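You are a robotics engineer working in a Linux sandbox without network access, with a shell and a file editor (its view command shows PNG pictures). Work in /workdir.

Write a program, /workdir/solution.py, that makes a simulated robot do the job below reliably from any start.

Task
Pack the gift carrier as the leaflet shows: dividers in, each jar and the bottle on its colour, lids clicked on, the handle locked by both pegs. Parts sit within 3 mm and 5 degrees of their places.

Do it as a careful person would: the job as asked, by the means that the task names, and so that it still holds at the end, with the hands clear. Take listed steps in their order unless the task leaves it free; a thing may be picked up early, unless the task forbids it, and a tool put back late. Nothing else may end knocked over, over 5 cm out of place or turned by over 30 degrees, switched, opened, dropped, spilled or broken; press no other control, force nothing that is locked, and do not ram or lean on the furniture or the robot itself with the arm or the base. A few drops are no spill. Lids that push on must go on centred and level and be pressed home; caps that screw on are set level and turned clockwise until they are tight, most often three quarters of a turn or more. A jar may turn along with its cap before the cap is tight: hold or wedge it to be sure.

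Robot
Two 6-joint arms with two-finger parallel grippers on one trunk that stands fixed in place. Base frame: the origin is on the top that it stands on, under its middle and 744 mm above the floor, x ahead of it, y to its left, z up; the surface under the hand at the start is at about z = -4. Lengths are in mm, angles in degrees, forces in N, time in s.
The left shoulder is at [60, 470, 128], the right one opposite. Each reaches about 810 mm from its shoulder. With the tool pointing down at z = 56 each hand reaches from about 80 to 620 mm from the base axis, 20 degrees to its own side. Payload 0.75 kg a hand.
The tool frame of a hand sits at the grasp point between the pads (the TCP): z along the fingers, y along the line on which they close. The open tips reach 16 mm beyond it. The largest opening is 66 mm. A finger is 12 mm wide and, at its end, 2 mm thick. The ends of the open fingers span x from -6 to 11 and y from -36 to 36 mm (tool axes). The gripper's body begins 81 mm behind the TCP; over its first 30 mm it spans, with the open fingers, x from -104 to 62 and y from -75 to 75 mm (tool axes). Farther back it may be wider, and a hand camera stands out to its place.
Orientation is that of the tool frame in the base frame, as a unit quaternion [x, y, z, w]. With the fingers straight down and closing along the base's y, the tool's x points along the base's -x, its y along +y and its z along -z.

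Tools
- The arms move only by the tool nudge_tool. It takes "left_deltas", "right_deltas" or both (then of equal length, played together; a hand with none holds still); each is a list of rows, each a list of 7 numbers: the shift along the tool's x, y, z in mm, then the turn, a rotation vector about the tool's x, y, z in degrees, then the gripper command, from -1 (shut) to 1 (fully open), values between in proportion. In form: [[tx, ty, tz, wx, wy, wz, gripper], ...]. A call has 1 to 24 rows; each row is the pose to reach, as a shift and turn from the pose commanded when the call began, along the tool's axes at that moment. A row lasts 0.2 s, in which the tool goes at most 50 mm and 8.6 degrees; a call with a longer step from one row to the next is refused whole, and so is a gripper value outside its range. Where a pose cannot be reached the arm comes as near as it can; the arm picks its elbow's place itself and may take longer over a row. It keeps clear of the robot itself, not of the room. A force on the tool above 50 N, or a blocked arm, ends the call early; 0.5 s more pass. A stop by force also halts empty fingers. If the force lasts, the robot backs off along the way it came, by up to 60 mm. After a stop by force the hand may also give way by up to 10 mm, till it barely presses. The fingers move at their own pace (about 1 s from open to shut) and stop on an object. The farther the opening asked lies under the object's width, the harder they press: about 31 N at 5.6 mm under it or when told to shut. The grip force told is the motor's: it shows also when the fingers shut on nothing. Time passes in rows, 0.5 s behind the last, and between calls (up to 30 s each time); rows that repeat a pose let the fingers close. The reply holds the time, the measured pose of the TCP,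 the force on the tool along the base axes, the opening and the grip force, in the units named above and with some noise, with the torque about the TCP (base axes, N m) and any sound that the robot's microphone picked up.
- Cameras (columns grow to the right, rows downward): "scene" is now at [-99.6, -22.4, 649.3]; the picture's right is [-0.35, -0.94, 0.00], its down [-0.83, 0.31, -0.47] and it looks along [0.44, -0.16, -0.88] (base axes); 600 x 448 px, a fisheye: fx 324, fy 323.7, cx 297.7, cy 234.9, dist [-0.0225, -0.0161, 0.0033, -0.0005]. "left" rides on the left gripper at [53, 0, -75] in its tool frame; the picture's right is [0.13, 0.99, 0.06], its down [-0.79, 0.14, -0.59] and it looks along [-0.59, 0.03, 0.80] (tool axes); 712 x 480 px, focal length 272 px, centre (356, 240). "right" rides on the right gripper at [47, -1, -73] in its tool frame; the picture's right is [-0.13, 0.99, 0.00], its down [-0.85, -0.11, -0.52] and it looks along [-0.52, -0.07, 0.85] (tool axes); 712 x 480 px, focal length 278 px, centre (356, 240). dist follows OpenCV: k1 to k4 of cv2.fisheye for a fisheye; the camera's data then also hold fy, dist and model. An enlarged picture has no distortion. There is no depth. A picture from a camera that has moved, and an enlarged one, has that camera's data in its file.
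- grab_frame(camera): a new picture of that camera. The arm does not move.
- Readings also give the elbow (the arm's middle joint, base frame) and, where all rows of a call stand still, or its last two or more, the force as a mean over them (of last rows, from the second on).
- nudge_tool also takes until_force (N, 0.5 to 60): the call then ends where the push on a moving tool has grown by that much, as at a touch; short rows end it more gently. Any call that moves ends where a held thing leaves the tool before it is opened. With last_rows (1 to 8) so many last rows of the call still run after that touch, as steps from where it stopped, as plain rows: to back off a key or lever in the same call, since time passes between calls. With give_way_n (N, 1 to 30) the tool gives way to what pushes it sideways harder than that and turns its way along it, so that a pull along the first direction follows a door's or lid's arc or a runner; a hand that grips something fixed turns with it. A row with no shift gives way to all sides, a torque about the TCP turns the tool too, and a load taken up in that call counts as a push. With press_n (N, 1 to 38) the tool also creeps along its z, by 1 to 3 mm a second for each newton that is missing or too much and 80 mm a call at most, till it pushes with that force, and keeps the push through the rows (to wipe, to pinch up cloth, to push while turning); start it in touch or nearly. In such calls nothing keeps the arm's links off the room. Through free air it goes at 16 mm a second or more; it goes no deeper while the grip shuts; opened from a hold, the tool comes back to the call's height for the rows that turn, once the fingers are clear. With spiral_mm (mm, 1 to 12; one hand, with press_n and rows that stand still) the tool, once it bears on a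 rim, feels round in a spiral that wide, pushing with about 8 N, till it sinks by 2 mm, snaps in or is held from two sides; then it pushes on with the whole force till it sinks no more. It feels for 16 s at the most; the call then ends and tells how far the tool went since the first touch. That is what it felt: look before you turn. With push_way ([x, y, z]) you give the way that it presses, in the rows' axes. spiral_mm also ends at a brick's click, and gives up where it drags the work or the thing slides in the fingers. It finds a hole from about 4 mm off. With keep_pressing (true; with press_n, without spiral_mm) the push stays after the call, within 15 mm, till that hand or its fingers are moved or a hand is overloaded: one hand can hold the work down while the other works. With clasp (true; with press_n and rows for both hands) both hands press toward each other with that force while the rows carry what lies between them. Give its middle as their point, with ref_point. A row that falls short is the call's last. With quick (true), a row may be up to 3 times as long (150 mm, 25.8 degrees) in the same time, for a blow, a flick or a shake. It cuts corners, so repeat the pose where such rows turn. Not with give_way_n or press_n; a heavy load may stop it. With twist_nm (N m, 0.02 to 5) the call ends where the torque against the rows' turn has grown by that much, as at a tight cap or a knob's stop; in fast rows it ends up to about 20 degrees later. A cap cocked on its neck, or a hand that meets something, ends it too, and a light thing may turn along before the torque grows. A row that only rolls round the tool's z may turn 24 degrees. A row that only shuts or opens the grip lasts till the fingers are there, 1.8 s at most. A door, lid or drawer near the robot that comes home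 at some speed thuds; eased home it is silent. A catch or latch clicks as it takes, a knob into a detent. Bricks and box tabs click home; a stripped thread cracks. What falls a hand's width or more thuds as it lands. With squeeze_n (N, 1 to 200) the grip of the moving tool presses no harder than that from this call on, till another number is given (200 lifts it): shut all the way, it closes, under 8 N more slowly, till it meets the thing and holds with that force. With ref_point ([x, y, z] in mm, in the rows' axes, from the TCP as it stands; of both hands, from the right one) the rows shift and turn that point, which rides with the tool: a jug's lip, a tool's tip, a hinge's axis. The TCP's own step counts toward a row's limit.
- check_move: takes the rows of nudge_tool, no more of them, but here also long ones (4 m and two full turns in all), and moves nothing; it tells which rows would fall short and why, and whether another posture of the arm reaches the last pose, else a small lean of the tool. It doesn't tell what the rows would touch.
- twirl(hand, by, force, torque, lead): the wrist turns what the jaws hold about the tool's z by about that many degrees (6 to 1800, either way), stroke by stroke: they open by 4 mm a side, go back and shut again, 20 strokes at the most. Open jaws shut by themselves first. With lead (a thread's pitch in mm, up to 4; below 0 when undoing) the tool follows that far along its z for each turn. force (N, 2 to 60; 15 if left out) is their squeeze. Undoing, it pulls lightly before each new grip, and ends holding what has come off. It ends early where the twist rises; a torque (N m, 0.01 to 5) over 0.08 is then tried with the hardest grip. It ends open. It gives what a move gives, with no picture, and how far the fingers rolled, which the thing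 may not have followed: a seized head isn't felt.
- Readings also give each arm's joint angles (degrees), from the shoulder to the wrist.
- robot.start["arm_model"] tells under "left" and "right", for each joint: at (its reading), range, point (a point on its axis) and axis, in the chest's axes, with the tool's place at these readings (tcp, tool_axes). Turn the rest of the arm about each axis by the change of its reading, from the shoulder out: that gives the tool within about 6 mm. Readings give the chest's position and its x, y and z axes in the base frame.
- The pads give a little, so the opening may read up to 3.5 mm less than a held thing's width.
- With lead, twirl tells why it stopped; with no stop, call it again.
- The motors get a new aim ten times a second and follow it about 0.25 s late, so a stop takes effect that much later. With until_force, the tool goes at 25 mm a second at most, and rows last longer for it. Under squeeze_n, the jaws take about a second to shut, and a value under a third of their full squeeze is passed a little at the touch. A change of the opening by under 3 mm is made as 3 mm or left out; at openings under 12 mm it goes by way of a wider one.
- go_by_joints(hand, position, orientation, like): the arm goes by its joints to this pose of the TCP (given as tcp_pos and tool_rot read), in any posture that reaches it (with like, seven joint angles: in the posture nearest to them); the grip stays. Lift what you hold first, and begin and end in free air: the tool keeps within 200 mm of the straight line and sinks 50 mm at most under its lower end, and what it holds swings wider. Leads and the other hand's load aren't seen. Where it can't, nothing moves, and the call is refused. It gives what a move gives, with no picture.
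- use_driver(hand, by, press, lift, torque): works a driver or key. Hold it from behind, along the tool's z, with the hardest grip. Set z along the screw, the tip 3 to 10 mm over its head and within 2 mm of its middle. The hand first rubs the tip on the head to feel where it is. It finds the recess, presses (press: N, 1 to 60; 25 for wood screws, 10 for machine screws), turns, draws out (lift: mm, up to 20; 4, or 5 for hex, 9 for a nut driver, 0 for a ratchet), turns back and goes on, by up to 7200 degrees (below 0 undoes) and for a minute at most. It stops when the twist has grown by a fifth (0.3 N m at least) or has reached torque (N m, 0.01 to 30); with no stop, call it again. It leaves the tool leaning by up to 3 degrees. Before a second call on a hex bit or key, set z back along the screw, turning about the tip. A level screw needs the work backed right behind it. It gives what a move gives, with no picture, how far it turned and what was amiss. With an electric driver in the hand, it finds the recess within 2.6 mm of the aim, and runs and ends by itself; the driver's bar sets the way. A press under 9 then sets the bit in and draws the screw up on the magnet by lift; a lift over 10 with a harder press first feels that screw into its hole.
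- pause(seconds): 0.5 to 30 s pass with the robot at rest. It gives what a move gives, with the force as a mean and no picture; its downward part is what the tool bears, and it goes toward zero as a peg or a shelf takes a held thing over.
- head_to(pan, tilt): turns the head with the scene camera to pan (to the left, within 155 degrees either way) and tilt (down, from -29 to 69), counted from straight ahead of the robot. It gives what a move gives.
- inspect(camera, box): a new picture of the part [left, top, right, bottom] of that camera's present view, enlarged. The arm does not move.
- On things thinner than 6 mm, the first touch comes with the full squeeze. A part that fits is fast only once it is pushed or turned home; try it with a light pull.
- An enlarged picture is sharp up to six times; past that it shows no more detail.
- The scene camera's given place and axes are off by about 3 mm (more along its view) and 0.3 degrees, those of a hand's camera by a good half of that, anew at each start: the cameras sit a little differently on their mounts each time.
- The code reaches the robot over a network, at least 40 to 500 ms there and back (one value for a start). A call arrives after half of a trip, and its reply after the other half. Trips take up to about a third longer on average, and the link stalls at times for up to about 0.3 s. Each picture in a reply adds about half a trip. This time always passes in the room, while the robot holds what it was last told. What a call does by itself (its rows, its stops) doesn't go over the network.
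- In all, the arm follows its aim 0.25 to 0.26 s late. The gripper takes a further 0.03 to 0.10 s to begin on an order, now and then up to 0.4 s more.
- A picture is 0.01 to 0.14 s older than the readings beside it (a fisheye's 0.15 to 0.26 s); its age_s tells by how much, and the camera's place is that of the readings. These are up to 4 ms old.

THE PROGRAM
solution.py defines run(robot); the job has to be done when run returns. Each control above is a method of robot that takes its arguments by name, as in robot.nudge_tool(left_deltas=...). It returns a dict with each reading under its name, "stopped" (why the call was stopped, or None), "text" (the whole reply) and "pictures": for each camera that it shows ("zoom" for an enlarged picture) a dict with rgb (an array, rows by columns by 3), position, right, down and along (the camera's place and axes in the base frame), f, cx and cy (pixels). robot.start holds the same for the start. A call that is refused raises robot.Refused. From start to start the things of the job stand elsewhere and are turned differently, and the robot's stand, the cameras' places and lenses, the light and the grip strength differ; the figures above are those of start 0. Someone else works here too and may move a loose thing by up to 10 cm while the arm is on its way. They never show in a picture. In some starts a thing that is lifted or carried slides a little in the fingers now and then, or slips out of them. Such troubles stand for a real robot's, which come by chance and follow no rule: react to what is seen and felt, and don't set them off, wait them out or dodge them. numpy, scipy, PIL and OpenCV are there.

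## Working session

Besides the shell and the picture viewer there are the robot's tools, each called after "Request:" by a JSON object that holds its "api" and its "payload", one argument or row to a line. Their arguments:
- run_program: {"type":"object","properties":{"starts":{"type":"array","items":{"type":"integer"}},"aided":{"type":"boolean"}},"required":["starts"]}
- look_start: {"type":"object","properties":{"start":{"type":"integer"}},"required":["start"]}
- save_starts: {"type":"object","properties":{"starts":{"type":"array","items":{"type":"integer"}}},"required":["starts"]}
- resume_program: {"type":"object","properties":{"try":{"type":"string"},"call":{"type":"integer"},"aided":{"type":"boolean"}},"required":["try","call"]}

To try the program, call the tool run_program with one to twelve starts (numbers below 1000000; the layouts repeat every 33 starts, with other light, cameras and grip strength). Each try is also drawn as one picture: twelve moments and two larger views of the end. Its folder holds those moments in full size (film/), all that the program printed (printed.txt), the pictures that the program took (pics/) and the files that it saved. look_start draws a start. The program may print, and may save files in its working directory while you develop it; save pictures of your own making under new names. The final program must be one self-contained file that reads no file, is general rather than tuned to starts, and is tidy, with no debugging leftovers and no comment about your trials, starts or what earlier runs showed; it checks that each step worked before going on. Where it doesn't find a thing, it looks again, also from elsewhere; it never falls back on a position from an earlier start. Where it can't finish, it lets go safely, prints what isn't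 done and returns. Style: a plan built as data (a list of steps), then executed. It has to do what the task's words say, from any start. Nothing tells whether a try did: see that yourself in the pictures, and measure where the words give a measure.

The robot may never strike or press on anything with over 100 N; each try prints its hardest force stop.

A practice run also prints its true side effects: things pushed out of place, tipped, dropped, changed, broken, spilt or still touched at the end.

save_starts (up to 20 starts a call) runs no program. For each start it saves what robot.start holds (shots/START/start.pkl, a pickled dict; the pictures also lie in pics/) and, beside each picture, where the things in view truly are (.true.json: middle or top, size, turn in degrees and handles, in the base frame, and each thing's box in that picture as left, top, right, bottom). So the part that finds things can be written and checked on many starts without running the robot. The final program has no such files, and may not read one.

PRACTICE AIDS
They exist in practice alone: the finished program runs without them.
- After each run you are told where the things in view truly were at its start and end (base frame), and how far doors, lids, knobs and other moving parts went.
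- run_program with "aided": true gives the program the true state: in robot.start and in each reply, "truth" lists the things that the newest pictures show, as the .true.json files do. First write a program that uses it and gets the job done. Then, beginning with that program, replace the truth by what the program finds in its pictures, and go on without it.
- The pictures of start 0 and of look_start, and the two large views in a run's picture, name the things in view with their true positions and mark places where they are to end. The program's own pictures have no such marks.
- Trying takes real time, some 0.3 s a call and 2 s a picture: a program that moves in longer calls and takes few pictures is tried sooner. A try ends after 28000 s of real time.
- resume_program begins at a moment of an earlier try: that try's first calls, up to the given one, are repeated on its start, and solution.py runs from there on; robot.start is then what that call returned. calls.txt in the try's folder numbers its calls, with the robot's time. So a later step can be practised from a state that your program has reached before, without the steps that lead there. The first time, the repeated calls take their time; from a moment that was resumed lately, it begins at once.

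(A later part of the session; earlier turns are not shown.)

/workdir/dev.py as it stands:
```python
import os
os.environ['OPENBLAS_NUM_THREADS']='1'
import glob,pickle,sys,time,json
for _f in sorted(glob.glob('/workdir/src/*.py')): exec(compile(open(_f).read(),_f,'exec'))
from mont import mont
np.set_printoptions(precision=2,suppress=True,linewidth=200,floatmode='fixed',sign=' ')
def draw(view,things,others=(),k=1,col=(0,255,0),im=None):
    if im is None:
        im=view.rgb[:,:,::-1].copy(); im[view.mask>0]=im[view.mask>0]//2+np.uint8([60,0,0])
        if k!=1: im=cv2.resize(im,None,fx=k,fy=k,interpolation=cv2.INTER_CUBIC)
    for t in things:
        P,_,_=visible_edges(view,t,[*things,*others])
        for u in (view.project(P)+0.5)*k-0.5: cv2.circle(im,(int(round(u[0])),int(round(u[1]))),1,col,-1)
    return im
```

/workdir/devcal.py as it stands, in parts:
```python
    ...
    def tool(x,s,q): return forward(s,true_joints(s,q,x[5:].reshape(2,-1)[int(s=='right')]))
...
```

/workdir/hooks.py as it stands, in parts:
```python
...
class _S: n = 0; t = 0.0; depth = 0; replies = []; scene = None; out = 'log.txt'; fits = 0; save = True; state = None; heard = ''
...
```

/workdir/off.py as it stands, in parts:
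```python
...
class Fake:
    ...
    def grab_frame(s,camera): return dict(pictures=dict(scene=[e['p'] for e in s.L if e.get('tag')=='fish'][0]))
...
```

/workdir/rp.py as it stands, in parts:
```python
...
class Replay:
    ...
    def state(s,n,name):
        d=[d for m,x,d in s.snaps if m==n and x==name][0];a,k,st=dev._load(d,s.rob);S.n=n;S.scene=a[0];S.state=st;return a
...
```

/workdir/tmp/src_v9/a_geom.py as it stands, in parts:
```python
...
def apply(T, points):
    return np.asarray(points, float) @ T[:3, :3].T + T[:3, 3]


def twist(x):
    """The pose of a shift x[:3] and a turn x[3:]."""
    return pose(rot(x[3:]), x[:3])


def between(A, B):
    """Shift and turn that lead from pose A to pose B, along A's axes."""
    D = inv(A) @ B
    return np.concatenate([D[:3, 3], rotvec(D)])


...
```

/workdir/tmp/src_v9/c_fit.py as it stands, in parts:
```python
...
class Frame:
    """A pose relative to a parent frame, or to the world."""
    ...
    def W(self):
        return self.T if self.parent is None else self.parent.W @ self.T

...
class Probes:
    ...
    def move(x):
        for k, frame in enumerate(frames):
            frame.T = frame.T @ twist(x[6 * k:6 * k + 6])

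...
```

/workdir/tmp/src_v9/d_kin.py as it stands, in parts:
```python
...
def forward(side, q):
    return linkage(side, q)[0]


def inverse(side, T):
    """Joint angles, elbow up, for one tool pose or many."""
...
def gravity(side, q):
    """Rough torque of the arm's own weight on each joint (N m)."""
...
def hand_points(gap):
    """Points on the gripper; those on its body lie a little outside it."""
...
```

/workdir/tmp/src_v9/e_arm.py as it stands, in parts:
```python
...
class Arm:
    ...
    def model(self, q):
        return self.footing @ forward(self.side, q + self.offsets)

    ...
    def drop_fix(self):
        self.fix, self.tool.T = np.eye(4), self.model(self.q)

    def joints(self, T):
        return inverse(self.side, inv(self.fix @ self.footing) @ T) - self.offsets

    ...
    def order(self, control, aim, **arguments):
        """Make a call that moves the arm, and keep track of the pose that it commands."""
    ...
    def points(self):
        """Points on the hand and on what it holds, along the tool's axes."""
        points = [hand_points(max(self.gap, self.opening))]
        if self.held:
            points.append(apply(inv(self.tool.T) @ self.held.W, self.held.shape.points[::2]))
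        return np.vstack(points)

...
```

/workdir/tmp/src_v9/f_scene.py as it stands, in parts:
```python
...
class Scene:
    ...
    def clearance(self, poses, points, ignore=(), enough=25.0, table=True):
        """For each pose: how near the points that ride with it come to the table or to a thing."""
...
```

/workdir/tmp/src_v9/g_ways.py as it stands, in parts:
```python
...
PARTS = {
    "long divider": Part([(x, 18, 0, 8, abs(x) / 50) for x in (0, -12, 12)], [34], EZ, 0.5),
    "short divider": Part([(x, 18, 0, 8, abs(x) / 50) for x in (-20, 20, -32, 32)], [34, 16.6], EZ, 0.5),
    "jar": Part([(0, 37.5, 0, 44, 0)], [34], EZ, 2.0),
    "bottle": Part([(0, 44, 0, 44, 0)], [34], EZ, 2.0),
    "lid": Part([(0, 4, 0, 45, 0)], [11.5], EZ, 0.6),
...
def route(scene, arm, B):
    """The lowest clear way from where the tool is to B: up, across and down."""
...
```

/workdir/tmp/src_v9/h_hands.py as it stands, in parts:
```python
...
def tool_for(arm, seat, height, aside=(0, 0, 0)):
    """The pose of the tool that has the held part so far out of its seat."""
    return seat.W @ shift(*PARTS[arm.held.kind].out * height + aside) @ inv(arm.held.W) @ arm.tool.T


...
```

```bash
cd /workdir && cat rp.py until.py build.py; cat hooks.py | head -130
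```

```text
from dev import *
from build import records
exec(compile(open('/workdir/hooks.py').read(),'hooks.py','exec'),sys.modules['dev'].__dict__)
from dev import *
import dev
S=dev._S;S.save=False;S.out='/dev/null'
class Diverged(Exception): pass
class Replay:
    Refused=RuntimeError
    def __init__(s,run):
        s.run=run;s.R={n:(name,k,r) for n,name,k,r in records(f'runs/{run}/replies.pkl')}
        f=f"shots/{run.split('start')[1]}/start.pkl"
        s.start=s.R[0][2] if 0 in s.R else pickle.load(open(f,'rb')) if os.path.exists(f) else None
        s.snaps=list(records(f'runs/{run}/snaps.pkl')) if os.path.exists(f'runs/{run}/snaps.pkl') else []
        ns=[n for n in s.R if n and s.R[n][2]['pictures']];fs=sorted((f for f in glob.glob(f'runs/{run}/pics/*.png') if '/000_' not in f),key=lambda f:int(f.split('/')[-1].split('_')[0]))
        if len(ns)!=len(fs): print('pics',len(ns),len(fs))
        s.files=dict(zip(ns[::-1],fs[::-1]))
        s.rob=dev._Rob(s)
    def reply(s,n):
        name,k,r=s.R[n];r=dict(r);r['pictures']={c:dict(p,n=n,rgb=cv2.imread(s.files[n])[:,:,::-1].copy()) for c,p in r['pictures'].items()};return r
    def pic(s,n): return list(s.reply(n)['pictures'].values())[0]
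    def __getattr__(s,name):
        def call(**k):
            if S.n+1 not in s.R or s.R[S.n+1][0]!=name: raise Diverged(name)
            return s.reply(S.n+1)
        return call
    def state(s,n,name):
        d=[d for m,x,d in s.snaps if m==n and x==name][0];a,k,st=dev._load(d,s.rob);S.n=n;S.scene=a[0];S.state=st;return a
    def each(s,name):
        for m,x,d in s.snaps:
            if x==name: yield m,s.state(m,name)
VIEWS=[]
dev._patch(View,'__init__',None,lambda s,*a:(VIEWS.append(s),VIEWS.__delitem__(slice(0,-12))))
def crop(view,things,k=2,pad=25,others=None,gamma=.7):
    im=draw(view,things,S.scene.things if others is None else others,k)
    uv=view.project(apply(things[0].W,things[0].shape.points));a=np.clip(uv.min(0)-pad,0,view.size-40)*k;b=np.clip(uv.max(0)+pad,40,view.size)*k
    im=im[int(a[1]):int(b[1]),int(a[0]):int(b[0])];return np.ascontiguousarray((255*(im/255)**gamma).astype(np.uint8))
def fitw(im,w=460,h=400):
    k=min(w/im.shape[1],h/im.shape[0]);return cv2.resize(im,None,fx=k,fy=k,interpolation=cv2.INTER_AREA if k<1 else cv2.INTER_CUBIC)

_perform = perform
def perform(scene, step, plan, done):
    _perform(scene, step, plan, done)
    if not scene.lost and not any(t.fallen for t in scene.loose()):
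        print('recovered at', step.name); done.update({s.name: done.get(s.name) for s in plan})
import glob,sys,pickle,zlib,base64
def records(f):
    with open(f,'rb') as o:
        while True:
            try: yield pickle.load(o)
            except EOFError: return
if __name__=='__main__':
    t=''.join(open(f).read() for f in sorted(glob.glob('/workdir/src/*.py'))).rstrip()+'\n'
    if sys.argv[1]!='final': t+=open('/workdir/hooks.py').read()
    if sys.argv[1]=='resume':
        name,s=[(name,d) for n,name,d in records(f'/workdir/runs/{sys.argv[2]}/snaps.pkl') if n==int(sys.argv[3])][0]
        t+='_FIRST = %r\n'%name
        t+='_RESUME = %r\n'%base64.b64encode(zlib.compress(s))
    for f in sys.argv[2:]:
        if f.endswith('.py'): t+=open(f).read()
    open('/workdir/solution.py','w').write(t);compile(t,'solution.py','exec');print(t.count('\n'),'lines')


# ================= DEV HOOKS (not part of the final program)
import pickle as _pk, io as _io, time as _tm, traceback as _tb, os as _os, base64 as _b64, zlib as _zl
np.set_printoptions(precision=2, suppress=True, linewidth=250, floatmode='fixed', sign=' ')
class _S: n = 0; t = 0.0; depth = 0; replies = []; scene = None; out = 'log.txt'; fits = 0; save = True; state = None; heard = ''
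def _log(*a):
    with open(_S.out, 'a') as f: print('%4d %5.0f' % (_S.n, _S.t), ' ' * _S.depth, *a, file=f)
class _Rob:
    def __init__(s, r): s._r = r; s.start = r.start; s.Refused = r.Refused
    def __getattr__(s, name):
        def call(**k):
            r = getattr(s._r, name)(**k); _S.n += 1; _S.t = r.get('t', _S.t)
            slim = {a: b for a, b in r.items() if a != 'pictures'}
            slim['pictures'] = {c: {a: b for a, b in p.items() if a != 'rgb'} for c, p in r.get('pictures', {}).items()}
            for p in r.get('pictures', {}).values(): p['n'] = _S.n
            if _S.save:
                with open('replies.pkl', 'ab') as f: _pk.dump((_S.n, name, k, slim), f)
            if 'head pan, tilt' in r['text']:
                extra = [l for l in r['text'].split('\n') if l.strip() and not l.startswith(('t:', 'left_', 'right_', 'chest', 'head pan')) and 'joints allow' not in l]
                if extra: _log('TEXT', ' | '.join(extra)[:300])
            return r
        return call
def _dump(obj):
    class P(_pk.Pickler):
        def persistent_id(s, o):
            if isinstance(o, type) and globals().get(o.__name__) is o: return ('cls', o.__name__)
            if isinstance(o, _Rob): return ('robot',)
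            if type(o) is type(_dump):
                for k, v in globals().items():
                    if v is o: return ('cls', k)
            if isinstance(o, np.ndarray) and o.dtype == np.uint8: return ('zeros', o.shape)
            if isinstance(o, Shape):
                for k, b in SHAPES.items():
                    if b.tangents is o.tangents: return ('shape', k, float(o.bounds()[1, 2] / b.bounds()[1, 2]))
    f = _io.BytesIO(); P(f, 4).dump(obj); return f.getvalue()
def _load(data, robot):
    class U(_pk.Unpickler):
        def persistent_load(s, p):
            return {'cls': lambda: globals()[p[1]], 'robot': lambda: robot, 'zeros': lambda: np.zeros(p[1], np.uint8), 'shape': lambda: SHAPES[p[1]].scaled(p[2])}[p[0]]()
    return U(_io.BytesIO(data)).load()
def _brief(x):
    if isinstance(x, Thing): return '%s@%s' % (x.kind, x.W[:3, 3].round().astype(int).tolist())
    if isinstance(x, Arm): return x.side
    if isinstance(x, Step): return x.name
    if isinstance(x, Carry): return '%s %s cost %.1f tilt %.0f %s q%s' % (x.arm.side, _brief(x.thing), x.cost, 180 - lean(x.taken), 'seat' if x.place is None else x.place[:2, 3].round().tolist(), x.arm.joints(x.thing.W @ x.taken).round().astype(int).tolist())
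    return ''
def _wrap(name, after=None):
    if name not in globals(): return
    f = globals()[name]
    def g(*a, **k):
        _log('>' + name, *[b for b in map(_brief, a) if b])
        if _S.save and not any(isinstance(x, list) and x and isinstance(x[0], View) for x in a):
            with open('snaps.pkl', 'ab') as o: _pk.dump((_S.n, name, _dump((a, k, _S.state))), o)
        _S.depth += 1
        try: r = f(*a, **k)
        except Setback as e:
            if not hasattr(e, 'told'): _log('SETBACK', e); e.told = 1
            raise
        finally: _S.depth -= 1
        if after: after(r, *a)
        return r
    globals()[name] = g
def _frame_name(fr):
    if isinstance(fr, Thing): return fr.kind
    for a in _S.scene.arms:
        for n in ('tool', 'pads', 'camera'):
            if getattr(a, n) is fr: return n
    return 'head' if fr is _S.scene.head else 'frame'
_fit = fit
def fit(views, things, priors, others=(), coarse=True):
    before = {f: f.T.copy() for f in priors}
    r = _fit(views, things, priors, others, coarse)
    if not _S.fits:
        _log('fit', [v.n for v in views], ' '.join('%s %.2f/%d' % (t.kind, *s) for t, s in r[1].items()), '|', ' '.join('%s%s' % (_frame_name(f), between(T, f.T).round(1).tolist()) for f, T in before.items()).replace(', ', ' '))
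    return r
def _patch(cls, name, before=None, after=None):
    f = getattr(cls, name)
    def g(*a, **k):
        if before: before(*a, **k)
        try: return f(*a, **k)
        finally:
            if after: after(*a, **k)
    setattr(cls, name, g)
_patch(View, '__init__', lambda s, p, fr: setattr(s, 'n', p.get('n', 0)))
_patch(Scene, '__init__', lambda s, *a: setattr(_S, 'scene', s))
def _quiet(d): return lambda *a, **k: setattr(_S, 'fits', _S.fits + d)
for _n in ('update', 'add_best'): _patch(Scene, _n, _quiet(1), _quiet(-1))
_patch(Scene, 'update', None, lambda s, *a, **k: _log('scene', ' '.join(_brief(t).replace(' ', '') + ('h%.0f' % t.hue if t.kind == 'jar' else '') + ('L%.0f' % lean(t.W) if lean(t.W) > 8 else '') for t in s.things[1:] if t.parent is None)))
_patch(Scene, 'calibrate', None, lambda s, looks, v: _log('calib', len(looks), 'k %.4f' % s.scale, s.carrier.T[:3, 3], *[(a.offsets, between(a.told_mount, a.camera.T), a.footing[:3, 3]) for a in s.arms],
    'res', np.std([between(s.carrier.T @ c, a.footing @ forward(a.side, q + a.offsets) @ a.camera.T) for a, q, c, _ in looks], axis=0)))
_patch(Arm, 'move', None, lambda s, poses, push=(0, 0, 0), free=True: _log('mv', len(poses), poses[-1][:3, 3].round(1), 'miss', s.tool.T[:3, 3] - poses[-1][:3, 3], rotvec(s.tool.T @ inv(poses[-1])), 'gap', s.gap, *(['push', np.array(push)] if norm(push) else [])))
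_patch(Arm, 'fingers', None, lambda s, o: _log('fingers %.1f' % o, s.gap))
def _rel(r, scene, arm, seat, *a): _log('  rel', between(seat.W, arm.held.W), 'pads', between(shift(*PAD), arm.pads.T), 'fix', between(arm.model(arm.q), arm.tool.T))
_wrap('watch', _rel)
def _meas(r, scene, views, thing, *a):
    m = shift(*thing.shape.bounds().mean(0)); S_ = nearest_like(thing, thing.seat)
    _log('  MEASURED', thing.kind, '%.1f %.1f' % r, (thing.T @ m)[:3, 3] - (S_ @ m)[:3, 3], between(S_, thing.T)[3:], 'seat', thing.seat.T[:2, 3].round().astype(int).tolist())
_wrap('measure', _meas)
_wrap('make_plan', lambda r, *a: _log('hues', [round(s.hue) for s in r if s.hue is not None]))
for _n in ('perform', 'take', 'locate', 'slot_in', 'stand_in', 'click_on', 'pin_in', 'set_down', 'let_go', 'recover', 'search_table', 'review', 'put_aside', 'hold_out'): _wrap(_n)
Scene.shaken = False; Thing.sought = 0; Scene.lost = {}; Scene.rng = np.random.default_rng(0); Arm.tried = []; Thing.fallen = False; Thing.doubts = 0; Arm.hold = Hold(0, np.eye(4), 44, 12)
def _snap_fallen(s, thing):
    _log('>find_fallen', _brief(thing)); s.lost = s.lost
    if _S.save:
        with open('snaps.pkl', 'ab') as o: _pk.dump((_S.n, 'find_fallen', _dump(((s, thing), {}, _S.state))), o)
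_patch(Scene, 'find_fallen', _snap_fallen, lambda s, t: _log('  FOUND' if t not in s.lost else '  NOT FOUND', t.kind, apply(t.W, t.shape.bounds().mean(0)).round(), 'lean %.0f' % lean(t.W)))
_execute = execute
def execute(*a):
    _S.state = a; _S.scene = a[0]
    return _execute(*a)
_run = run
def run(robot):
    robot = _Rob(robot); t0 = _tm.process_time()
    with open('replies.pkl', 'ab') as f: _pk.dump((0, 'start', {}, dict(robot.start, pictures={c: {a: b for a, b in p.items() if a != 'rgb'} for c, p in robot.start.get('pictures', {}).items()})), f)
    try:
        if _RESUME:
            st = _S.state = _load(_zl.decompress(_b64.b64decode(_RESUME)), robot)[2]; _S.scene = st[0]
            for a in st[0].arms: a.hand = Thing('hand', hand_shape(), np.eye(4), a.tool)
            if _FIRST in ('recover', 'find_fallen'):
                try: recover(st[0])
                except Setback as e: print(e)
            execute(*st)
        else: _run(robot)
    except Exception:
        _log(_tb.format_exc()); print(_tb.format_exc()[-400:])
    print('calls', _S.n, 'cpu %.0f' % (_tm.process_time() - t0))
_RESUME = None
```

```bash
cd /workdir && cat src/f_scene.py
```

```text
# ---------------------------------------------------------------- what is on the table

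# For each kind: how many there are, the turn after which it looks the same, the steps in which turns are
# tried, its attitude when it has toppled, and its hue, leeway in hue and least chroma.
Kind = namedtuple("Kind", "number period step toppled hue leeway chroma")
KINDS = {
    "handle": Kind(1, 180, 2.5, rx(90), 32, 25, 0.4),
    "long divider": Kind(1, 180, 3, rx(90), 43, 25, 0.25),
    "short divider": Kind(2, 180, 4, rx(90), 43, 25, 0.25),
    "bottle": Kind(1, 15, 7.5, rx(90), -143, 35, 0.3),
    "jar": Kind(5, 15, 7.5, rx(90), 0, 180, 0.2),
    "lid": Kind(5, 15, 15, rx(90), 58, 30, 0.3),
    "peg": Kind(2, 360, 15, ry(-90), -2, 24, 0.2),
}
UPRIGHT = np.eye(3)
SURE = 0.55
PARKED_DOUBT = spread(1, 1, 1, 0.3, 0.3, 0.2)


class Scene:
    """The things on the table, and the cameras that tell where they are."""

    def __init__(self, robot, arms):
        self.robot, self.arms = robot, arms
        self.level, self.scale, self.white = 0.0, 1.0, np.zeros(3)
        self.things = [Thing("stand", SHAPES["stand"], np.eye(4))]
        self.carrier, self.lost, self.shaken, self.rng = None, {}, False, np.random.default_rng(0)
        robot.head_to(pan=0, tilt=64)
        self.fisheye = robot.grab_frame(camera="scene")["pictures"]["scene"]
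        self.head = Frame(shift(*self.fisheye["position"]))

    def new(self, kind, T):
        return Thing(kind, SHAPES[kind].scaled(self.scale), T)

    def all(self, *kinds):
        return [thing for thing in self.things if thing.kind in kinds]

    def loose(self, *kinds):
        return [thing for thing in self.all(*(kinds or KINDS)) if thing.parent is None]

    def group(self, frame):
        """A thing and all that rides on it."""
        return [thing for thing in self.things if frame in thing.chain()]

    def forget(self, thing):
        """Take a thing, with all that rides on it, as lost near its last known pose."""
        thing.attach(None)
        self.lost[thing] = self.group(thing)
        self.things = [other for other in self.things if other not in self.lost[thing]]

    def solids(self):
        """The things, and any hand that stays where it is because it holds one."""
        return self.things + [arm.hand for arm in self.arms if arm.held]

    def other(self, arm):
        return self.arms[arm is self.arms[0]]

    def lacking(self):
        riders = [thing for group in self.lost.values() for thing in group if thing.parent]
        kinds = [thing.kind for thing in self.things + riders]
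        return [kind for kind, spec in KINDS.items() if kinds.count(kind) < spec.number]

    def zoom(self, points, arm=None):
        """An enlarged picture of these points, from the scene camera or from an arm's."""
        if arm:
            name, lens, mount, told = arm.side, arm.lens, arm.camera, forward(arm.side, arm.q) @ arm.told_mount
            c = apply(inv(mount.W), points)
            uv = lens["f"] * c[:, :2] / np.maximum(c[:, 2:], 1)
        else:
            name, lens, mount, told = "scene", self.fisheye, self.head, shift(*self.fisheye["position"])
            c = apply(inv(camera_pose(lens)), points)
            across = np.hypot(c[:, :1], c[:, 1:2]) + 1e-9
            angle = np.arctan2(across, c[:, 2:])
            angle *= np.polyval([*lens["dist"][::-1], 1], angle ** 2)
            uv = angle * c[:, :2] / across * (lens["f"], lens["fy"])
        uv = np.clip(uv + (lens["cx"], lens["cy"]), 5, np.subtract(lens["rgb"].shape[1::-1], 5)).astype(int)
        box = np.append(uv.min(0) - 4, uv.max(0) + 5).tolist()
        try:
            picture = self.robot.inspect(camera=name, box=box)["pictures"]["zoom"]
        except self.robot.Refused as refusal:
            raise Setback(f"the {name} camera refused a picture: {refusal}") from refusal
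        view = View(picture, Frame(inv(told) @ camera_pose(picture), mount))
        view.cover([block for each in self.arms for block in each.blocks()[:2 if each is arm else None]], 4)
        return view

    def zoom_on(self, things, margin=0, arm=None):
        corners = np.vstack([apply(thing.W, thing.shape.corners()) for thing in things])
        return self.zoom(np.vstack([corners + (margin * x, margin * y, 0) for x, y in SQUARE]), arm)

    def overview(self):
        return [self.zoom(patch(xs, ys, [0])) for xs in ((-130, 200), (180, 640))
                for ys in ((-560, -170), (-190, 190), (170, 560))]

    def tint(self, views, thing, points):
        """Hue and chroma at some points of a thing."""
        colour = colour_at(views, thing, points, self.things)
        if colour is None:
            return 0.0, -1.0
        r, g, b = colour - self.white
        warm, green = r - (g + b) / 2, 0.866 * (g - b)
        return np.arctan2(green, warm) / RAD, np.hypot(green, warm)

    def alone(self, shape, T, ignore=()):
        """Whether a shape at this pose has nothing but the table to rest on."""
        return self.clearance([T], shape.points, ignore, table=False)[0] > 8

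    def resting(self, thing, reach, height):
        """The covariance, along its own axes, of a thing that may have slid on what it rests on."""
        half = norm(np.ptp(thing.shape.bounds(), axis=0)) / 2
        axes = block_diag(*[thing.W[:3, :3]] * 2)
        turn = 0.1 if len(thing.shape.drums) and abs(thing.W[2, 2]) > 0.9 else 75 * reach / half
        if thing.fallen:
            rocking = 0.7 if self.alone(thing.shape, thing.W, [thing]) else 5
            return axes.T @ spread(reach + 2, reach + 2, *[rocking] * 3, turn) @ axes
        return axes.T @ spread(reach, reach, height, 0.05, 0.05, turn) @ axes

    def refit(self, views, thing, reach=2.0, height=0.3):
        """Fit a thing that rests on something. Gives how well it fits and how much of it is seen."""
        prior = self.resting(thing, reach, height)
        views = [view for view in views if view.shows(view.project(apply(thing.W, thing.shape.points))).any()]
        if not views:
            return 0.0, 0.0
        share = fit(views, [thing], {thing: prior}, self.things)[1][thing][0]
        eye = apply(inv(thing.W), views[0].frame.W[:3, 3])
        facing = (~thing.shape.hides(eye, thing.shape.edges(eye)[0], -0.25)).sum()
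        seen = np.vstack([visible_edges(view, thing, self.things)[0] for view in views])
        return share, len(np.unique(seen.round(1), axis=0)) / facing

    def raise_to_table(self, thing):
        """Lift a thing that seems to reach into the table."""
        W = thing.W
        thing.T = thing.T @ shift(*W[2, :3] * max(thing.shape.laid(W[:3, :3], self.level)[2, 3] - W[2, 3], 0))

    def clashes(self, thing):
        """Whether a thing would stand inside a known one; what a fallen thing rests on may have given way."""
        points = apply(thing.W, np.vstack([thing.shape.bounds().mean(0), thing.shape.points]))
        depths = [-other.shape.distance(apply(inv(other.W), points)) for other in self.things if other.kind != "rack"]
        return any(depth[0] > 2.2 or depth.max() > 2.2 + 5 * thing.fallen for depth in depths)

    def orient_lid(self, views, lid):
        """A lid's outline is much the same both ways round; but its top is plain, and its open side is not."""
        looks = []
        for view in views:
            facing = unit(apply(inv(lid.W), view.frame.W[:3, 3]))[2]
            rings = [band(radius, [15.5 * (facing > 0)]) for radius in np.linspace(5.5, 19.5, 8)]
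            rings = apply(lid.W, self.scale * np.array(rings))
            spokes = np.all([in_sight(view, ring, self.things) for ring in rings], axis=0)
            if spokes.any():
                light = np.log(view.sample(view.project(rings[:, spokes])) + 12).mean(2)
                plain = np.median(abs(np.diff(light, axis=0)).max(0)) < 0.085
                looks.append((abs(facing) * spokes.mean(), plain != (facing > 0)))
        if looks and max(looks)[1]:
            lid.T = lid.T @ pose(rx(180), 15.5 * self.scale * EZ)

    def candidates(self, views, kind, shape, hits, fallen=False):
        """Things of a kind, each with a merit, that the views bear out at these hits (score, pose)."""
        spec, found = KINDS[kind], []
        for score, T in hits:
            thing = Thing(kind, shape, T)
            thing.fallen = fallen
            share, seen = self.refit(views, thing, height=2.0 if "divider" in kind and lean(T) < 30 else 0.5)
            self.raise_to_table(thing)
            thing.hue, chroma = self.tint(views, thing, shape.paint)
            right_hue = abs(wrap(thing.hue - spec.hue)) <= spec.leeway and chroma > 0.15
            gleams = kind == "lid" and lean(T) < 30 and 0 <= chroma < 0.35 and (right_hue or score > 0.6)
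            vivid = chroma > spec.chroma * (1 if lean(T) < 30 else 0.7)
            if share > SURE and seen > 0.3 and (gleams or right_hue and vivid):
                if kind == "lid":
                    self.orient_lid(views, thing)
                found.append((share * min(seen + 0.2, 1) ** 0.3 + 0.5 * score, thing))
        return found

    def admit(self, candidates, least=0.85):
        """Add the best of these things, as far as any of their kind are missing; a lost one takes the find's pose."""
        added = []
        for merit, find in sorted(candidates, key=lambda entry: -entry[0]):
            if merit > least and find.kind in self.lacking() and not self.clashes(find):
                thing = min((other for other in self.lost if other.kind == find.kind), default=find,
                            key=lambda other: abs(wrap(other.hue - find.hue)) + norm(other.T - find.T) / 20)
                thing.T = find.T
                thing.fallen |= lean(find.T) > 30
                self.things += self.lost.pop(thing, [thing])
                added.append(thing)
        return added

    def gone(self, views, things, least):
        """Those of the things that the views ought to show in their places, but do not."""
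        missed = []
        for thing in things:
            before = thing.T
            share, seen = self.refit(views, thing)
            thing.T = before
            if seen > 0.3 and share < least:
                missed.append(thing)
        return missed

    def find_lacking(self, views, toppled=True):
        """Look for missing things that stand on the table, or also for those that lie toppled on it."""
        chart = Chart(views, self.level)
        for thing in self.things:
            chart.erase(thing)
        for kind in self.lacking():
            spec, shape = KINDS[kind], SHAPES[kind].scaled(self.scale)
            rests = turned(spec.period, spec.step, shape.laid(UPRIGHT, 3 if "divider" in kind else 0))
            rests += turned(360, spec.step, shape.laid(spec.toppled)) * toppled
            hits = chart.sweep(shape, rests, 5 * spec.number + 5 * toppled + 8)
            for thing in self.admit(self.candidates(views, kind, shape, hits)):
                chart.erase(thing)

    def landings(self, thing, number=120000):
        """Random poses in which a lost thing touches down on the table or on the known things."""
        relief = np.full(np.ptp(TABLE, axis=0).astype(int), self.level, np.float32)
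        blocks = [apply(other.W, block) for other in self.things for block in other.shape.blocks()]
        for block in sorted(blocks, key=lambda block: block[:, 2].max()):
            hull = cv2.convexHull((block[:, :2] - TABLE[0])[:, ::-1].astype(np.int32))
            cv2.fillConvexPoly(relief, hull, block[:, 2].max())
        rests = np.array([T for R in (UPRIGHT, KINDS[thing.kind].toppled) for T in turned(360, 2, thing.shape.laid(R))])
        odds = self.rng.normal(size=(number, 6)) * self.rng.random((number, 1)) * (80, 80, 0, 0, 0, 0)
        odds[:, 3:5] = self.rng.normal(size=(number, 2)) * self.rng.random((number, 1)) * 30
        middle = apply(thing.T, thing.shape.bounds().mean(0))
        poses = shift(*middle) @ twists(odds) @ self.rng.choice(rests, number)
        lift = np.full(number, -np.inf)
        for point in thing.shape.points[::3]:
            at = poses[:, :3, :3] @ point + poses[:, :3, 3]
            cell = np.clip(at[:, :2] - TABLE[0], 0, np.subtract(relief.shape, 1)).astype(int)
            lift = np.maximum(lift, relief[cell[:, 0], cell[:, 1]] - at[:, 2])
        poses[:, 2, 3] += lift
        return poses

    def readings(self, kind, shape, score, T):
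        """The ways in which a hit may be meant: a peg is the same on its four sides, a jar much the same
        from both ends, and what has nothing to lean on is likely to lie flat."""
        spec, middle = KINDS[kind], shift(*shape.bounds().mean(0))
        rolls = [T @ middle @ pose(rx(roll)) @ inv(middle) for roll in range(0, 360, 90)]
        for T in {"peg": [min(rolls, key=lean)], "jar": rolls[::2]}.get(kind, [T]):
            alone = self.alone(shape, T)
            yield score - 0.3 * alone, T
            if alone:
                ups = [EZ, -EZ, *(rz(a) @ spec.toppled[2] for a in range(0, 360, spec.period))]
                R = Rotation.align_vectors([EZ], [T[:3, :3] @ max(ups, key=T[2, :3].dot)])[0].as_matrix() @ T[:3, :3]
                yield score, shift(*(T @ middle)[:2, 3]) @ shape.laid(R, self.level)

    def find_fallen(self, thing):
        """Look for a lost thing from three sides, with the hands parked; it may lie on others or lean on them."""
        x, y, _ = apply(thing.T, thing.shape.bounds().mean(0))
        half = 90 + norm(np.ptp(thing.shape.bounds(), axis=0)) / 2
        region = patch((x - half, x + half), (y - half, y + half), (self.level, self.level + 70))
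        views = [self.zoom(region)]
        for arm in self.arms:
            view = arm.view()
            if view.shows(view.project(region.mean(0))):
                fit([self.zoom_on([self.carrier], arm=arm)], [self.carrier], {arm.tool: PARKED_DOUBT}, self.things)
                views.append(self.zoom(region, arm))
        shape = SHAPES["closed jar"].scaled(self.scale) if len(self.lost[thing]) > 1 else thing.shape
        hits = [(score, T) for hit in hunt(views, self.things, shape, self.landings(thing), self.rng)
                for score, T in self.readings(thing.kind, shape, *hit) if lean(T) < 150 or thing.kind != "jar"]
        self.admit(self.candidates(views, thing.kind, shape, hits, fallen=True), max(0.85 - 0.04 * thing.sought, 0.77))
        thing.sought = (thing.sought + 1) * (thing in self.lost)

    def update(self, views):
        """Find the loose things anew that have fallen or are no longer in their places."""
        for thing in self.loose():
            if thing.fallen or self.gone(views, [thing], SURE):
                self.forget(thing)
        for thing in list(self.lost):
            if thing.fallen and thing in self.lost:
                self.find_fallen(thing)
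        if self.lacking():
            self.find_lacking(views)
        for thing in self.lost:
            thing.fallen = True

    def follow_carrier(self, views):
        """Find the carrier anew, wherever it may have been put."""
        carrier, before = self.carrier, self.carrier.T
        if self.refit(views, carrier, 5, 0.05)[0] > SURE:
            return
        for _, T in Chart(views, self.level).sweep(carrier.shape, turned(180, 3), 8, step=4):
            carrier.T = pose(rz(heading(before) + wrap(heading(T) - heading(before), 180)), T[:3, 3])
            if self.refit(views, carrier, 4, 0.05)[0] > SURE:
                return
        carrier.T = before
        raise Setback("the carrier is not to be seen")

    def add_best(self, views, things):
        shares = [self.refit(views, thing)[0] for thing in things]
        if max(shares, default=0) < 0.5:
            return None
        self.things.append(things[int(np.argmax(shares))])
        return self.things[-1]

    def find_carrier(self, views):
        """Find the carrier and a first measure of the kit's size."""
        chart = Chart(views, self.level)
        hits = [(*hit, k) for k in (0.92, 0.96, 1.0, 1.04, 1.08)
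                for hit in chart.sweep(SHAPES["carrier"].scaled(k), turned(180, 3), 1, step=4)]
        _, T, self.scale = max(hits, key=lambda hit: hit[0], default=(0, np.eye(4), 1))
        carrier = self.new("carrier", T)
        for reach in (12, 3):
            share = fit(views, [carrier], {carrier: spread(reach, reach, reach, 0, 0, 1)})[1][carrier][0]
        if share < SURE:
            raise Setback("the carrier is not to be seen")
        larger = (chart.eye[2] - self.level) / (chart.eye[2] - carrier.T[2, 3])
        self.scale *= larger
        self.carrier = self.new("carrier", pose(rz(heading(carrier.T)),
                                                chart.eye + larger * (carrier.T[:3, 3] - chart.eye)))
        self.things.append(self.carrier)
        self.find_leaflet(chart)

    def find_leaflet(self, chart):
        """The leaflet is to be kept clear of, and its paper tells what white looks like."""
        card, found = SHAPES["leaflet"], []
        for score, T in chart.sweep(card, turned(70, 1.5, pose(rz(-35))), 150):
            leaflet = Thing("leaflet", card, T)
            fifths = [colour_at(chart.views, leaflet, points) for line in (card.paint, card.paint * (-2, 1, 0))
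                      for points in np.array_split(line, 5)]
            if 60 < T[0, 3] - self.carrier.T[0, 3] < 380 and all(colour is not None for colour in fifths):
                paper, table = np.min(fifths, axis=1).reshape(2, 5).mean(1)
                found.append((score + (paper - table) / 2, leaflet))
        found.sort(key=lambda entry: -entry[0])
        leaflet = self.add_best(chart.views, [leaflet for _, leaflet in found[:10]])
        if leaflet:
            self.size_leaflet(chart.views, leaflet)
            paper = colour_at(chart.views, leaflet, leaflet.shape.paint)
            self.white = self.white if paper is None else paper

    @staticmethod
    def size_leaflet(views, leaflet):
        """Make the leaflet as wide as the stretch between the two edges of its paper."""
        ys, zs = np.arange(-400, 400, 2), range(6, 120, 4)
        face = apply(leaflet.W, [(z * CARD_SLOPE, y, z) for y in ys for z in zs])
        light = np.max([view.sample(view.project(face)).min(1) * view.shows(view.project(face)) for view in views], 0)
        light = ndimage.grey_closing(np.log(light + 12).reshape(len(ys), -1), (5, 1))
        step = np.clip(np.roll(light, -3, axis=0) - np.roll(light, 3, axis=0), -0.5, 0.5).mean(1)
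        edges = (step - step[:, None]) * (abs(ys[:, None] - ys - 420) < 45)
        left, right = ys[list(np.unravel_index(edges.argmax(), edges.shape))]
        leaflet.T = leaflet.T @ shift(y=(left + right) / 2)
        leaflet.shape = leaflet.shape.scaled((left - right) / 420)

    def find_rack(self, views):
        self.add_best(views, [self.new("rack", shift(z=self.level - divider.T[2, 3]) @ divider.T @ shift(y=y))
                              for divider in self.all("long divider", "short divider")
                              for y in np.array([-40, 0, 40]) * self.scale])

    def calibrate(self, looks, views):
        """From looks at the carrier (arm, joints, camera as seen, its covariance): the errors of
        the arms' readings and camera mounts, the table's height and the kit's size."""
        sigma = np.array([5, 5, 8, 1, 0.02] + 2 * [0.7, 0.7, 0.7, 2, 2, 2] + 2 * [2, 2, 2.5, 0.2, 0.2, 0.2]
                         + 2 * [1.5, 1.5, 1.5, 0.25, 0.25, 0.01])

        def parts(u):
            x, errors = u * sigma, {}
            for arm, offsets, mount, foot in zip(self.arms, *x[5:].reshape(3, 2, 6)):
                base = shift(*shoulder(arm.side))
                errors[arm] = offsets, arm.told_mount @ twist(mount), base @ twist(foot) @ inv(base)
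            return self.carrier.T @ pose(rz(x[3]), x[:3]), 1 + x[4], errors

        def misses(u):
            carrier, larger, errors = parts(u)
            rows = [u]
            for arm, q, camera, covariance in looks:
                offsets, mount, footing = errors[arm]
                model = footing @ forward(arm.side, q + offsets) @ mount
                miss = between(carrier @ pose(camera[:3, :3], larger * camera[:3, 3]), model)
                root = np.linalg.cholesky(covariance + spread(0.2, 0.2, 0.2, 0.06, 0.06, 0.06))
                rows.append(np.linalg.solve(root, miss))
            return np.concatenate(rows)

        rough = least_squares(misses, 0 * sigma, method="lm").x
        self.carrier.T, larger, errors = parts(least_squares(misses, rough, loss="soft_l1", f_scale=2.0).x)
        self.scale, self.level = self.scale * larger, self.carrier.T[2, 3]
        self.carrier.shape = SHAPES["carrier"].scaled(self.scale)
        for arm in self.arms:
            arm.offsets, arm.camera.T, arm.footing = errors[arm]
            arm.drop_fix()
        fit(views, [self.carrier], {self.head: spread(4, 4, 5, 0.35, 0.35, 0.35)})
        for leaflet in self.all("leaflet"):
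            leaflet.T[2, 3] = self.level
            self.refit(views, leaflet, 5)

    def clearance(self, poses, points, ignore=(), enough=25.0, table=True):
        """For each pose: how near the points that ride with it come to the table or to a thing."""
        poses = np.asarray(poses)
        world = points @ poses[:, :3, :3].transpose(0, 2, 1) + poses[:, None, :3, 3]
        gap = np.minimum(world[..., 2] - (self.level if table else -np.inf), enough)
        first, last = world.min((0, 1)), world.max((0, 1))
        for thing in self.solids():
            corners = apply(thing.W, thing.shape.corners())
            low, high = corners.min(0) - enough, corners.max(0) + enough
            if (first < high).all() and (last > low).all() and not any(frame in ignore for frame in thing.chain()):
                near = (world[..., 0] > low[0]) & (world[..., 1] > low[1]) & (world < high).all(-1)
                if near.any():
                    gap[near] = np.minimum(gap[near], thing.shape.distance(apply(inv(thing.W), world[near])))
        return gap.min(1)
```

```bash
cd /workdir && cat > t91.py <<'EOF'
from rp import *
R=Replay('058_start305')
scene,arm,seat=R.state(327,'stand_in')
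mouths=np.multiply(PARTS['jar'].mouths,scene.scale)
B=tool_for(arm,seat,mouths[0]+12); arm.drop_fix()
P=route(scene,arm,B)
pts=arm.points()
c=scene.clearance(P,pts,[arm.tool],60,table=False)
ch=scene.clearance(P,hand_points(44),[arm.tool],60,table=False)
print('A',arm.tool.T[:3,3],arm.q, 'held',arm.held.W[:3,3],'level',scene.level)
for T,a,b in zip(P,c,ch): print(T[:3,3].round(0),arm.joints(T).round(0),'%.1f %.1f'%(a,b),'bottom %.0f'%(apply(T,pts)[:,2].min()))
for t in scene.things: print(t.kind,t.W[:3,3].round(), t.parent is not None)
for n in (327,328,329):
    r=R.R[n][2]; print(n,r['left_tcp_pos'],r['left_force'],r['left_joint angles'],r['t'])
print(arm.play)
EOF
./py t91.py
```

```text
A [ 326.07 -131.59   77.26] [-64.07  48.21  46.42  -7.37  57.22   2.89] held [ 326.92 -133.61   20.97] level -2.4275139494977203
[ 326.00 -132.00   89.00] [-64.00  48.00  45.00  -7.00  59.00   3.00] 32.9 42.8 bottom 34
[ 326.00 -132.00  101.00] [-64.00  48.00  43.00  -7.00  61.00   3.00] 34.0 54.3 bottom 45
[ 326.00 -132.00  113.00] [-64.00  48.00  40.00  -7.00  64.00   3.00] 37.0 60.0 bottom 57
[ 326.00 -132.00  124.00] [-64.00  48.00  38.00  -7.00  66.00   3.00] 43.1 60.0 bottom 69
[ 326.00 -132.00  136.00] [-64.00  48.00  35.00  -7.00  69.00   3.00] 51.2 60.0 bottom 81
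[ 326.00 -132.00  148.00] [-64.00  49.00  31.00  -7.00  72.00   3.00] 60.0 60.0 bottom 93
[ 335.00 -108.00  148.00] [-63.00  42.00  45.00  -6.00  65.00   1.00] 51.3 60.0 bottom 93
[342.00 -84.00 148.00] [-61.00  36.00  55.00  -5.00  61.00  -1.00] 33.2 60.0 bottom 93
[348.00 -60.00 148.00] [-60.00  32.00  63.00  -4.00  57.00  -4.00] 21.3 59.4 bottom 93
[354.00 -36.00 148.00] [-59.00  27.00  70.00  -3.00  55.00  -6.00] 21.2 58.2 bottom 93
[358.00 -12.00 148.00] [-58.00  24.00  76.00  -2.00  52.00  -9.00] 21.1 58.2 bottom 93
[ 361.00   12.00  148.00] [-56.00  20.00  82.00  -1.00  50.00 -11.00] 21.1 56.9 bottom 93
[ 363.00   35.00  148.00] [-55.00  17.00  87.00   1.00  49.00 -14.00] 25.0 50.2 bottom 93
[ 364.00   58.00  148.00] [-54.00  13.00  92.00   2.00  47.00 -17.00] 35.0 46.7 bottom 93
[ 364.00   81.00  148.00] [-53.00  10.00  96.00   3.00  46.00 -20.00] 35.2 44.3 bottom 93
[ 363.00  103.00  148.00] [-52.00   7.00 101.00   5.00  46.00 -23.00] 29.3 43.1 bottom 93
[ 363.00  103.00  136.00] [-52.00   8.00 102.00   5.00  43.00 -23.00] 22.2 41.3 bottom 80
[ 363.00  103.00  123.00] [-52.00   9.00 103.00   6.00  41.00 -24.00] 19.9 39.3 bottom 68
[ 363.00  103.00  117.00] [-52.00   9.00 104.00   6.00  40.00 -25.00] 17.5 38.4 bottom 62
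[ 363.00  103.00  111.00] [-52.00  10.00 105.00   6.00  39.00 -25.00] 13.7 37.2 bottom 56
stand [ 0.00  0.00  0.00] False
carrier [328.00  44.00  -3.00] False
leaflet [546.00 -72.00  -2.00] False
handle [434.00 160.00  -2.00] False
long divider [ 329.00   43.00    8.00] True
short divider [ 331.00   74.00    7.00] True
short divider [ 326.00   13.00    8.00] True
bottle [ 310.00 -233.00   -3.00] False
jar [ 297.00   47.00    8.00] True
jar [292.00 -15.00   8.00] True
jar [353.00 -20.00   8.00] True
jar [ 327.00 -134.00   21.00] True
lid [ 244.00 -151.00   -3.00] False
lid [ 106.00 -168.00   -3.00] False
lid [258.00 388.00  -3.00] False
lid [411.00 408.00  -3.00] False
lid [445.00  -1.00  -3.00] False
peg [138.00 -79.00  -3.00] False
peg [436.00 -69.00  -3.00] False
rack [325.00 290.00  -2.00] False
jar [ 304.00  108.00    8.00] True
327 [327.9, -130.3, 84.3] [0.5, -2.1, -5.5] [64.0, 48.4, 0.0, 46.1, 7.4, 57.4, -2.9] 523.5
328 [350.2, 73.7, 102.7] [-3.4, 5.4, -2.3] [54.8, 15.7, 0.0, 96.6, -3.5, 45.7, 21.1] 527.9
329 [350.6, 72.8, 102.5] [-3.6, 5.1, -2.0] [54.8, 15.8, 0.0, 96.4, -3.4, 45.7, 21.1] 529.0
[-0.08  0.30 -0.32  0.16  0.23 -0.14 -0.06 -0.11 -0.02 -0.02  0.00 -0.06]
```

```bash
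cd /workdir && cat > exp/speed.py <<'EOF'

def execute(scene, plan, done):
    arm = scene.arms[0]
    def slow(q):
        n = int(abs(np.array(q) - arm.q).max() / 1.2) + 1
        arm.move([arm.model(x) for x in np.linspace(arm.q, q, n + 1)[1:]])
    arm.drop_fix()
    slow(arm.q + (0, -16, -5, 0, 21, 0))
    def test(q0, dq, n):
        q0 = np.array(q0, float); slow(q0); slow(q0)
        q0 = arm.q.copy(); a0 = inverse(arm.side, arm.aim)
        aims = [forward(arm.side, a0 + np.array(dq) * (i + 1)) for i in range(n)]
        deltas = [[*between(arm.aim, T).tolist(), -1] for T in aims]
        t = _S.t; why = ''
        try: arm.order(arm.robot.nudge_tool, aims[-1], left_deltas=deltas)
        except Setback as e: why = str(e)[24:100]
        print('q0', q0[1:3].round(), 'g %.1f' % gravity('left', q0)[1], 'dq', dq[1:3], 'n', n, 'went', (arm.q - q0)[[1, 2, 4]].round(1), 'of', (np.array(dq) * n)[[1, 2, 4]], 'dt %.1f' % (_S.t - t), why)
    far = (-64, 40, 30, -7, 80, 3); mid = (-64, 15, 65, -7, 70, 3)
    for dq, n in (((0, -7, 12, 0, -5, 0), 1), ((0, -7, 12, 0, -5, 0), 2), ((0, -6, 9, 0, -3, 0), 3), ((0, -5, 7, 0, -2, 0), 5), ((0, -4, 6, 0, -2, 0), 6), ((0, -3, 5, 0, -2, 0), 8), ((0, -2, 3, 0, -1, 0), 10)):
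        test(far, dq, n)
    for dq, n in (((0, -7, 8, 0, -1, 0), 2), ((0, -7, 8, 0, -1, 0), 4), ((0, -5, 6, 0, -1, 0), 6)):
        test(mid, dq, n)
EOF
python3 build.py resume 058_start305 327 exp/speed.py
```

```text
2595 lines
```

Request:
{"api": "resume_program", "payload": {
  "try": "058_start305",
  "call": 327,
  "aided": true
}}

```text
start 305: the program ran to its end; ended at 610 s after 35 calls; force stops 0; side effects: gift clove is still touched; picture: runs/059_start305/film.png
truly, at the start (base frame, mm): gift carrier middle [326.0, 40.0, 20.0], turned -96.0 degrees; long divider middle [365.0, 280.0, 19.0], turned 83.0 degrees; short divider middle [325.0, 285.0, 19.0], turned 83.0 degrees; short divider middle [284.0, 290.0, 19.0], turned 83.0 degrees; star anise jar middle [402.0, -291.0, 30.0], turned -113.0 degrees; cinnamon jar middle [265.0, -323.0, 30.0], turned -89.0 degrees; cardamom jar middle [378.0, -205.0, 30.0], turned -88.0 degrees; clove jar middle [325.0, -141.0, 30.0], turned -160.0 degrees; coriander jar middle [488.0, -257.0, 30.0], turned -90.0 degrees; fish sauce bottle middle [306.0, -237.0, 46.0], turned 7.0 degrees; carrying handle middle [432.0, 155.0, 62.0], turned -83.0 degrees; locking peg middle [135.0, -82.0, 6.0], turned 154.0 degrees; locking peg middle [433.0, -74.0, 6.0], turned -156.0 degrees; jar lid middle [258.0, 384.0, 6.0], turned -100.0 degrees; jar lid middle [241.0, -155.0, 6.0], turned -75.0 degrees; jar lid middle [104.0, -171.0, 6.0], turned -135.0 degrees
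truly, at the end (base frame, mm): gift carrier middle [327.0, 39.0, 20.0], turned -96.0 degrees; long divider middle [327.0, 39.0, 25.0], turned 84.0 degrees; short divider middle [330.0, 69.0, 25.0], turned 174.0 degrees; short divider middle [324.0, 8.0, 25.0], turned 174.0 degrees; star anise jar middle [302.0, 103.0, 40.0], turned -92.0 degrees; cinnamon jar middle [296.0, 42.0, 40.0], turned -95.0 degrees; cardamom jar middle [290.0, -20.0, 40.0], turned -86.0 degrees; clove jar middle [215.0, 113.0, 257.0], turned -160.0 degrees; coriander jar middle [351.0, -25.0, 40.0], turned -80.0 degrees; fish sauce bottle middle [306.0, -237.0, 46.0], turned 7.0 degrees; carrying handle middle [432.0, 155.0, 62.0], turned -83.0 degrees; locking peg middle [135.0, -82.0, 6.0], turned 154.0 degrees; locking peg middle [433.0, -74.0, 6.0], turned -156.0 degrees; jar lid middle [258.0, 384.0, 6.0], turned -100.0 degrees; jar lid middle [241.0, -155.0, 6.0], turned -75.0 degrees; jar lid middle [104.0, -171.0, 6.0], turned -135.0 degrees
q0 [ 40.00  29.00] g 8.6 dq (-7, 12) n 1 went [-6.90 12.50 -5.70] of [-7 12 -5] dt 1.1 
q0 [ 39.00  31.00] g 8.6 dq (-7, 12) n 2 went [-11.30  21.50  -8.90] of [-14  24 -10] dt 1.3 
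q0 [ 40.00  30.00] g 8.7 dq (-6, 9) n 3 went [-16.30  26.00  -9.00] of [-18  27  -9] dt 1.5 
q0 [ 40.00  30.00] g 8.7 dq (-5, 7) n 5 went [-23.60  34.40 -10.20] of [-25  35 -10] dt 1.9 
q0 [ 40.00  29.00] g 8.7 dq (-4, 6) n 6 went [-24.40  35.70 -11.60] of [-24  36 -12] dt 2.1 
q0 [ 40.00  30.00] g 8.7 dq (-3, 5) n 8 went [-21.90  38.00 -14.70] of [-24  40 -16] dt 2.5 
q0 [ 40.00  29.00] g 8.6 dq (-2, 3) n 10 went [-19.70  30.70 -10.70] of [-20  30 -10] dt 2.9 
q0 [ 15.00  65.00] g 6.8 dq (-7, 8) n 2 went [-14.10  15.40  -1.60] of [-14  16  -2] dt 1.3 
q0 [ 15.00  65.00] g 6.8 dq (-7, 8) n 4 went [-26.70  30.60  -3.60] of [-28  32  -4] dt 1.7 
q0 [ 15.00  65.00] g 6.8 dq (-5, 6) n 6 went [-30.50  35.70  -5.90] of [-30  36  -6] dt 2.1 
calls 35 cpu 0
```

```bash
cd /workdir && cat > exp/speed2.py <<'EOF'

def execute(scene, plan, done):
    arm = scene.arms[0]
    step = next(s for s in plan if s.name not in done); seat = Frame(step.seat, scene.carrier)
    B = tool_for(arm, seat, 34 * scene.scale + 12); arm.drop_fix(); A = arm.tool.T
    P = route(scene, arm, B)[:16]
    def look(tag):
        r = arm.robot.grab_frame(camera='scene')
        print(tag, [(t['name'][:5], t['centre']) for t in r['truth'] if t['name'][:5] in ('gift ', 'clove', 'coria')], arm.held.W[:3, 3].round())
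    def fine(P, A, most):
        out = []
        for a, b in zip([A, *P], P):
            n = int(abs(arm.joints(a) - arm.joints(b))[[1, 2]].max() / most) + 1
            out += [a @ twist(between(a, b) * (i + 1) / n) for i in range(n)]
        return out
    look('start')
    ms = []
    for i, T in enumerate(P):
        arm.move([T], free=False); ms.append((arm.tool.T - T)[2, 3])
        if i == 7: look('row8')
    print('static', np.round(ms, 1)); look('static')
    for most in (2.5, 4, 6, 9, 99):
        arm.move(fine(P[::-1][1:] + [A], P[-1], 2), free=False)
        try: arm.move(fine(P, A, most), free=False)
        except Setback as e: print(e); break
        finally: look(most)
EOF
python3 build.py resume 058_start305 327 exp/speed2.py
```

```text
2599 lines
```

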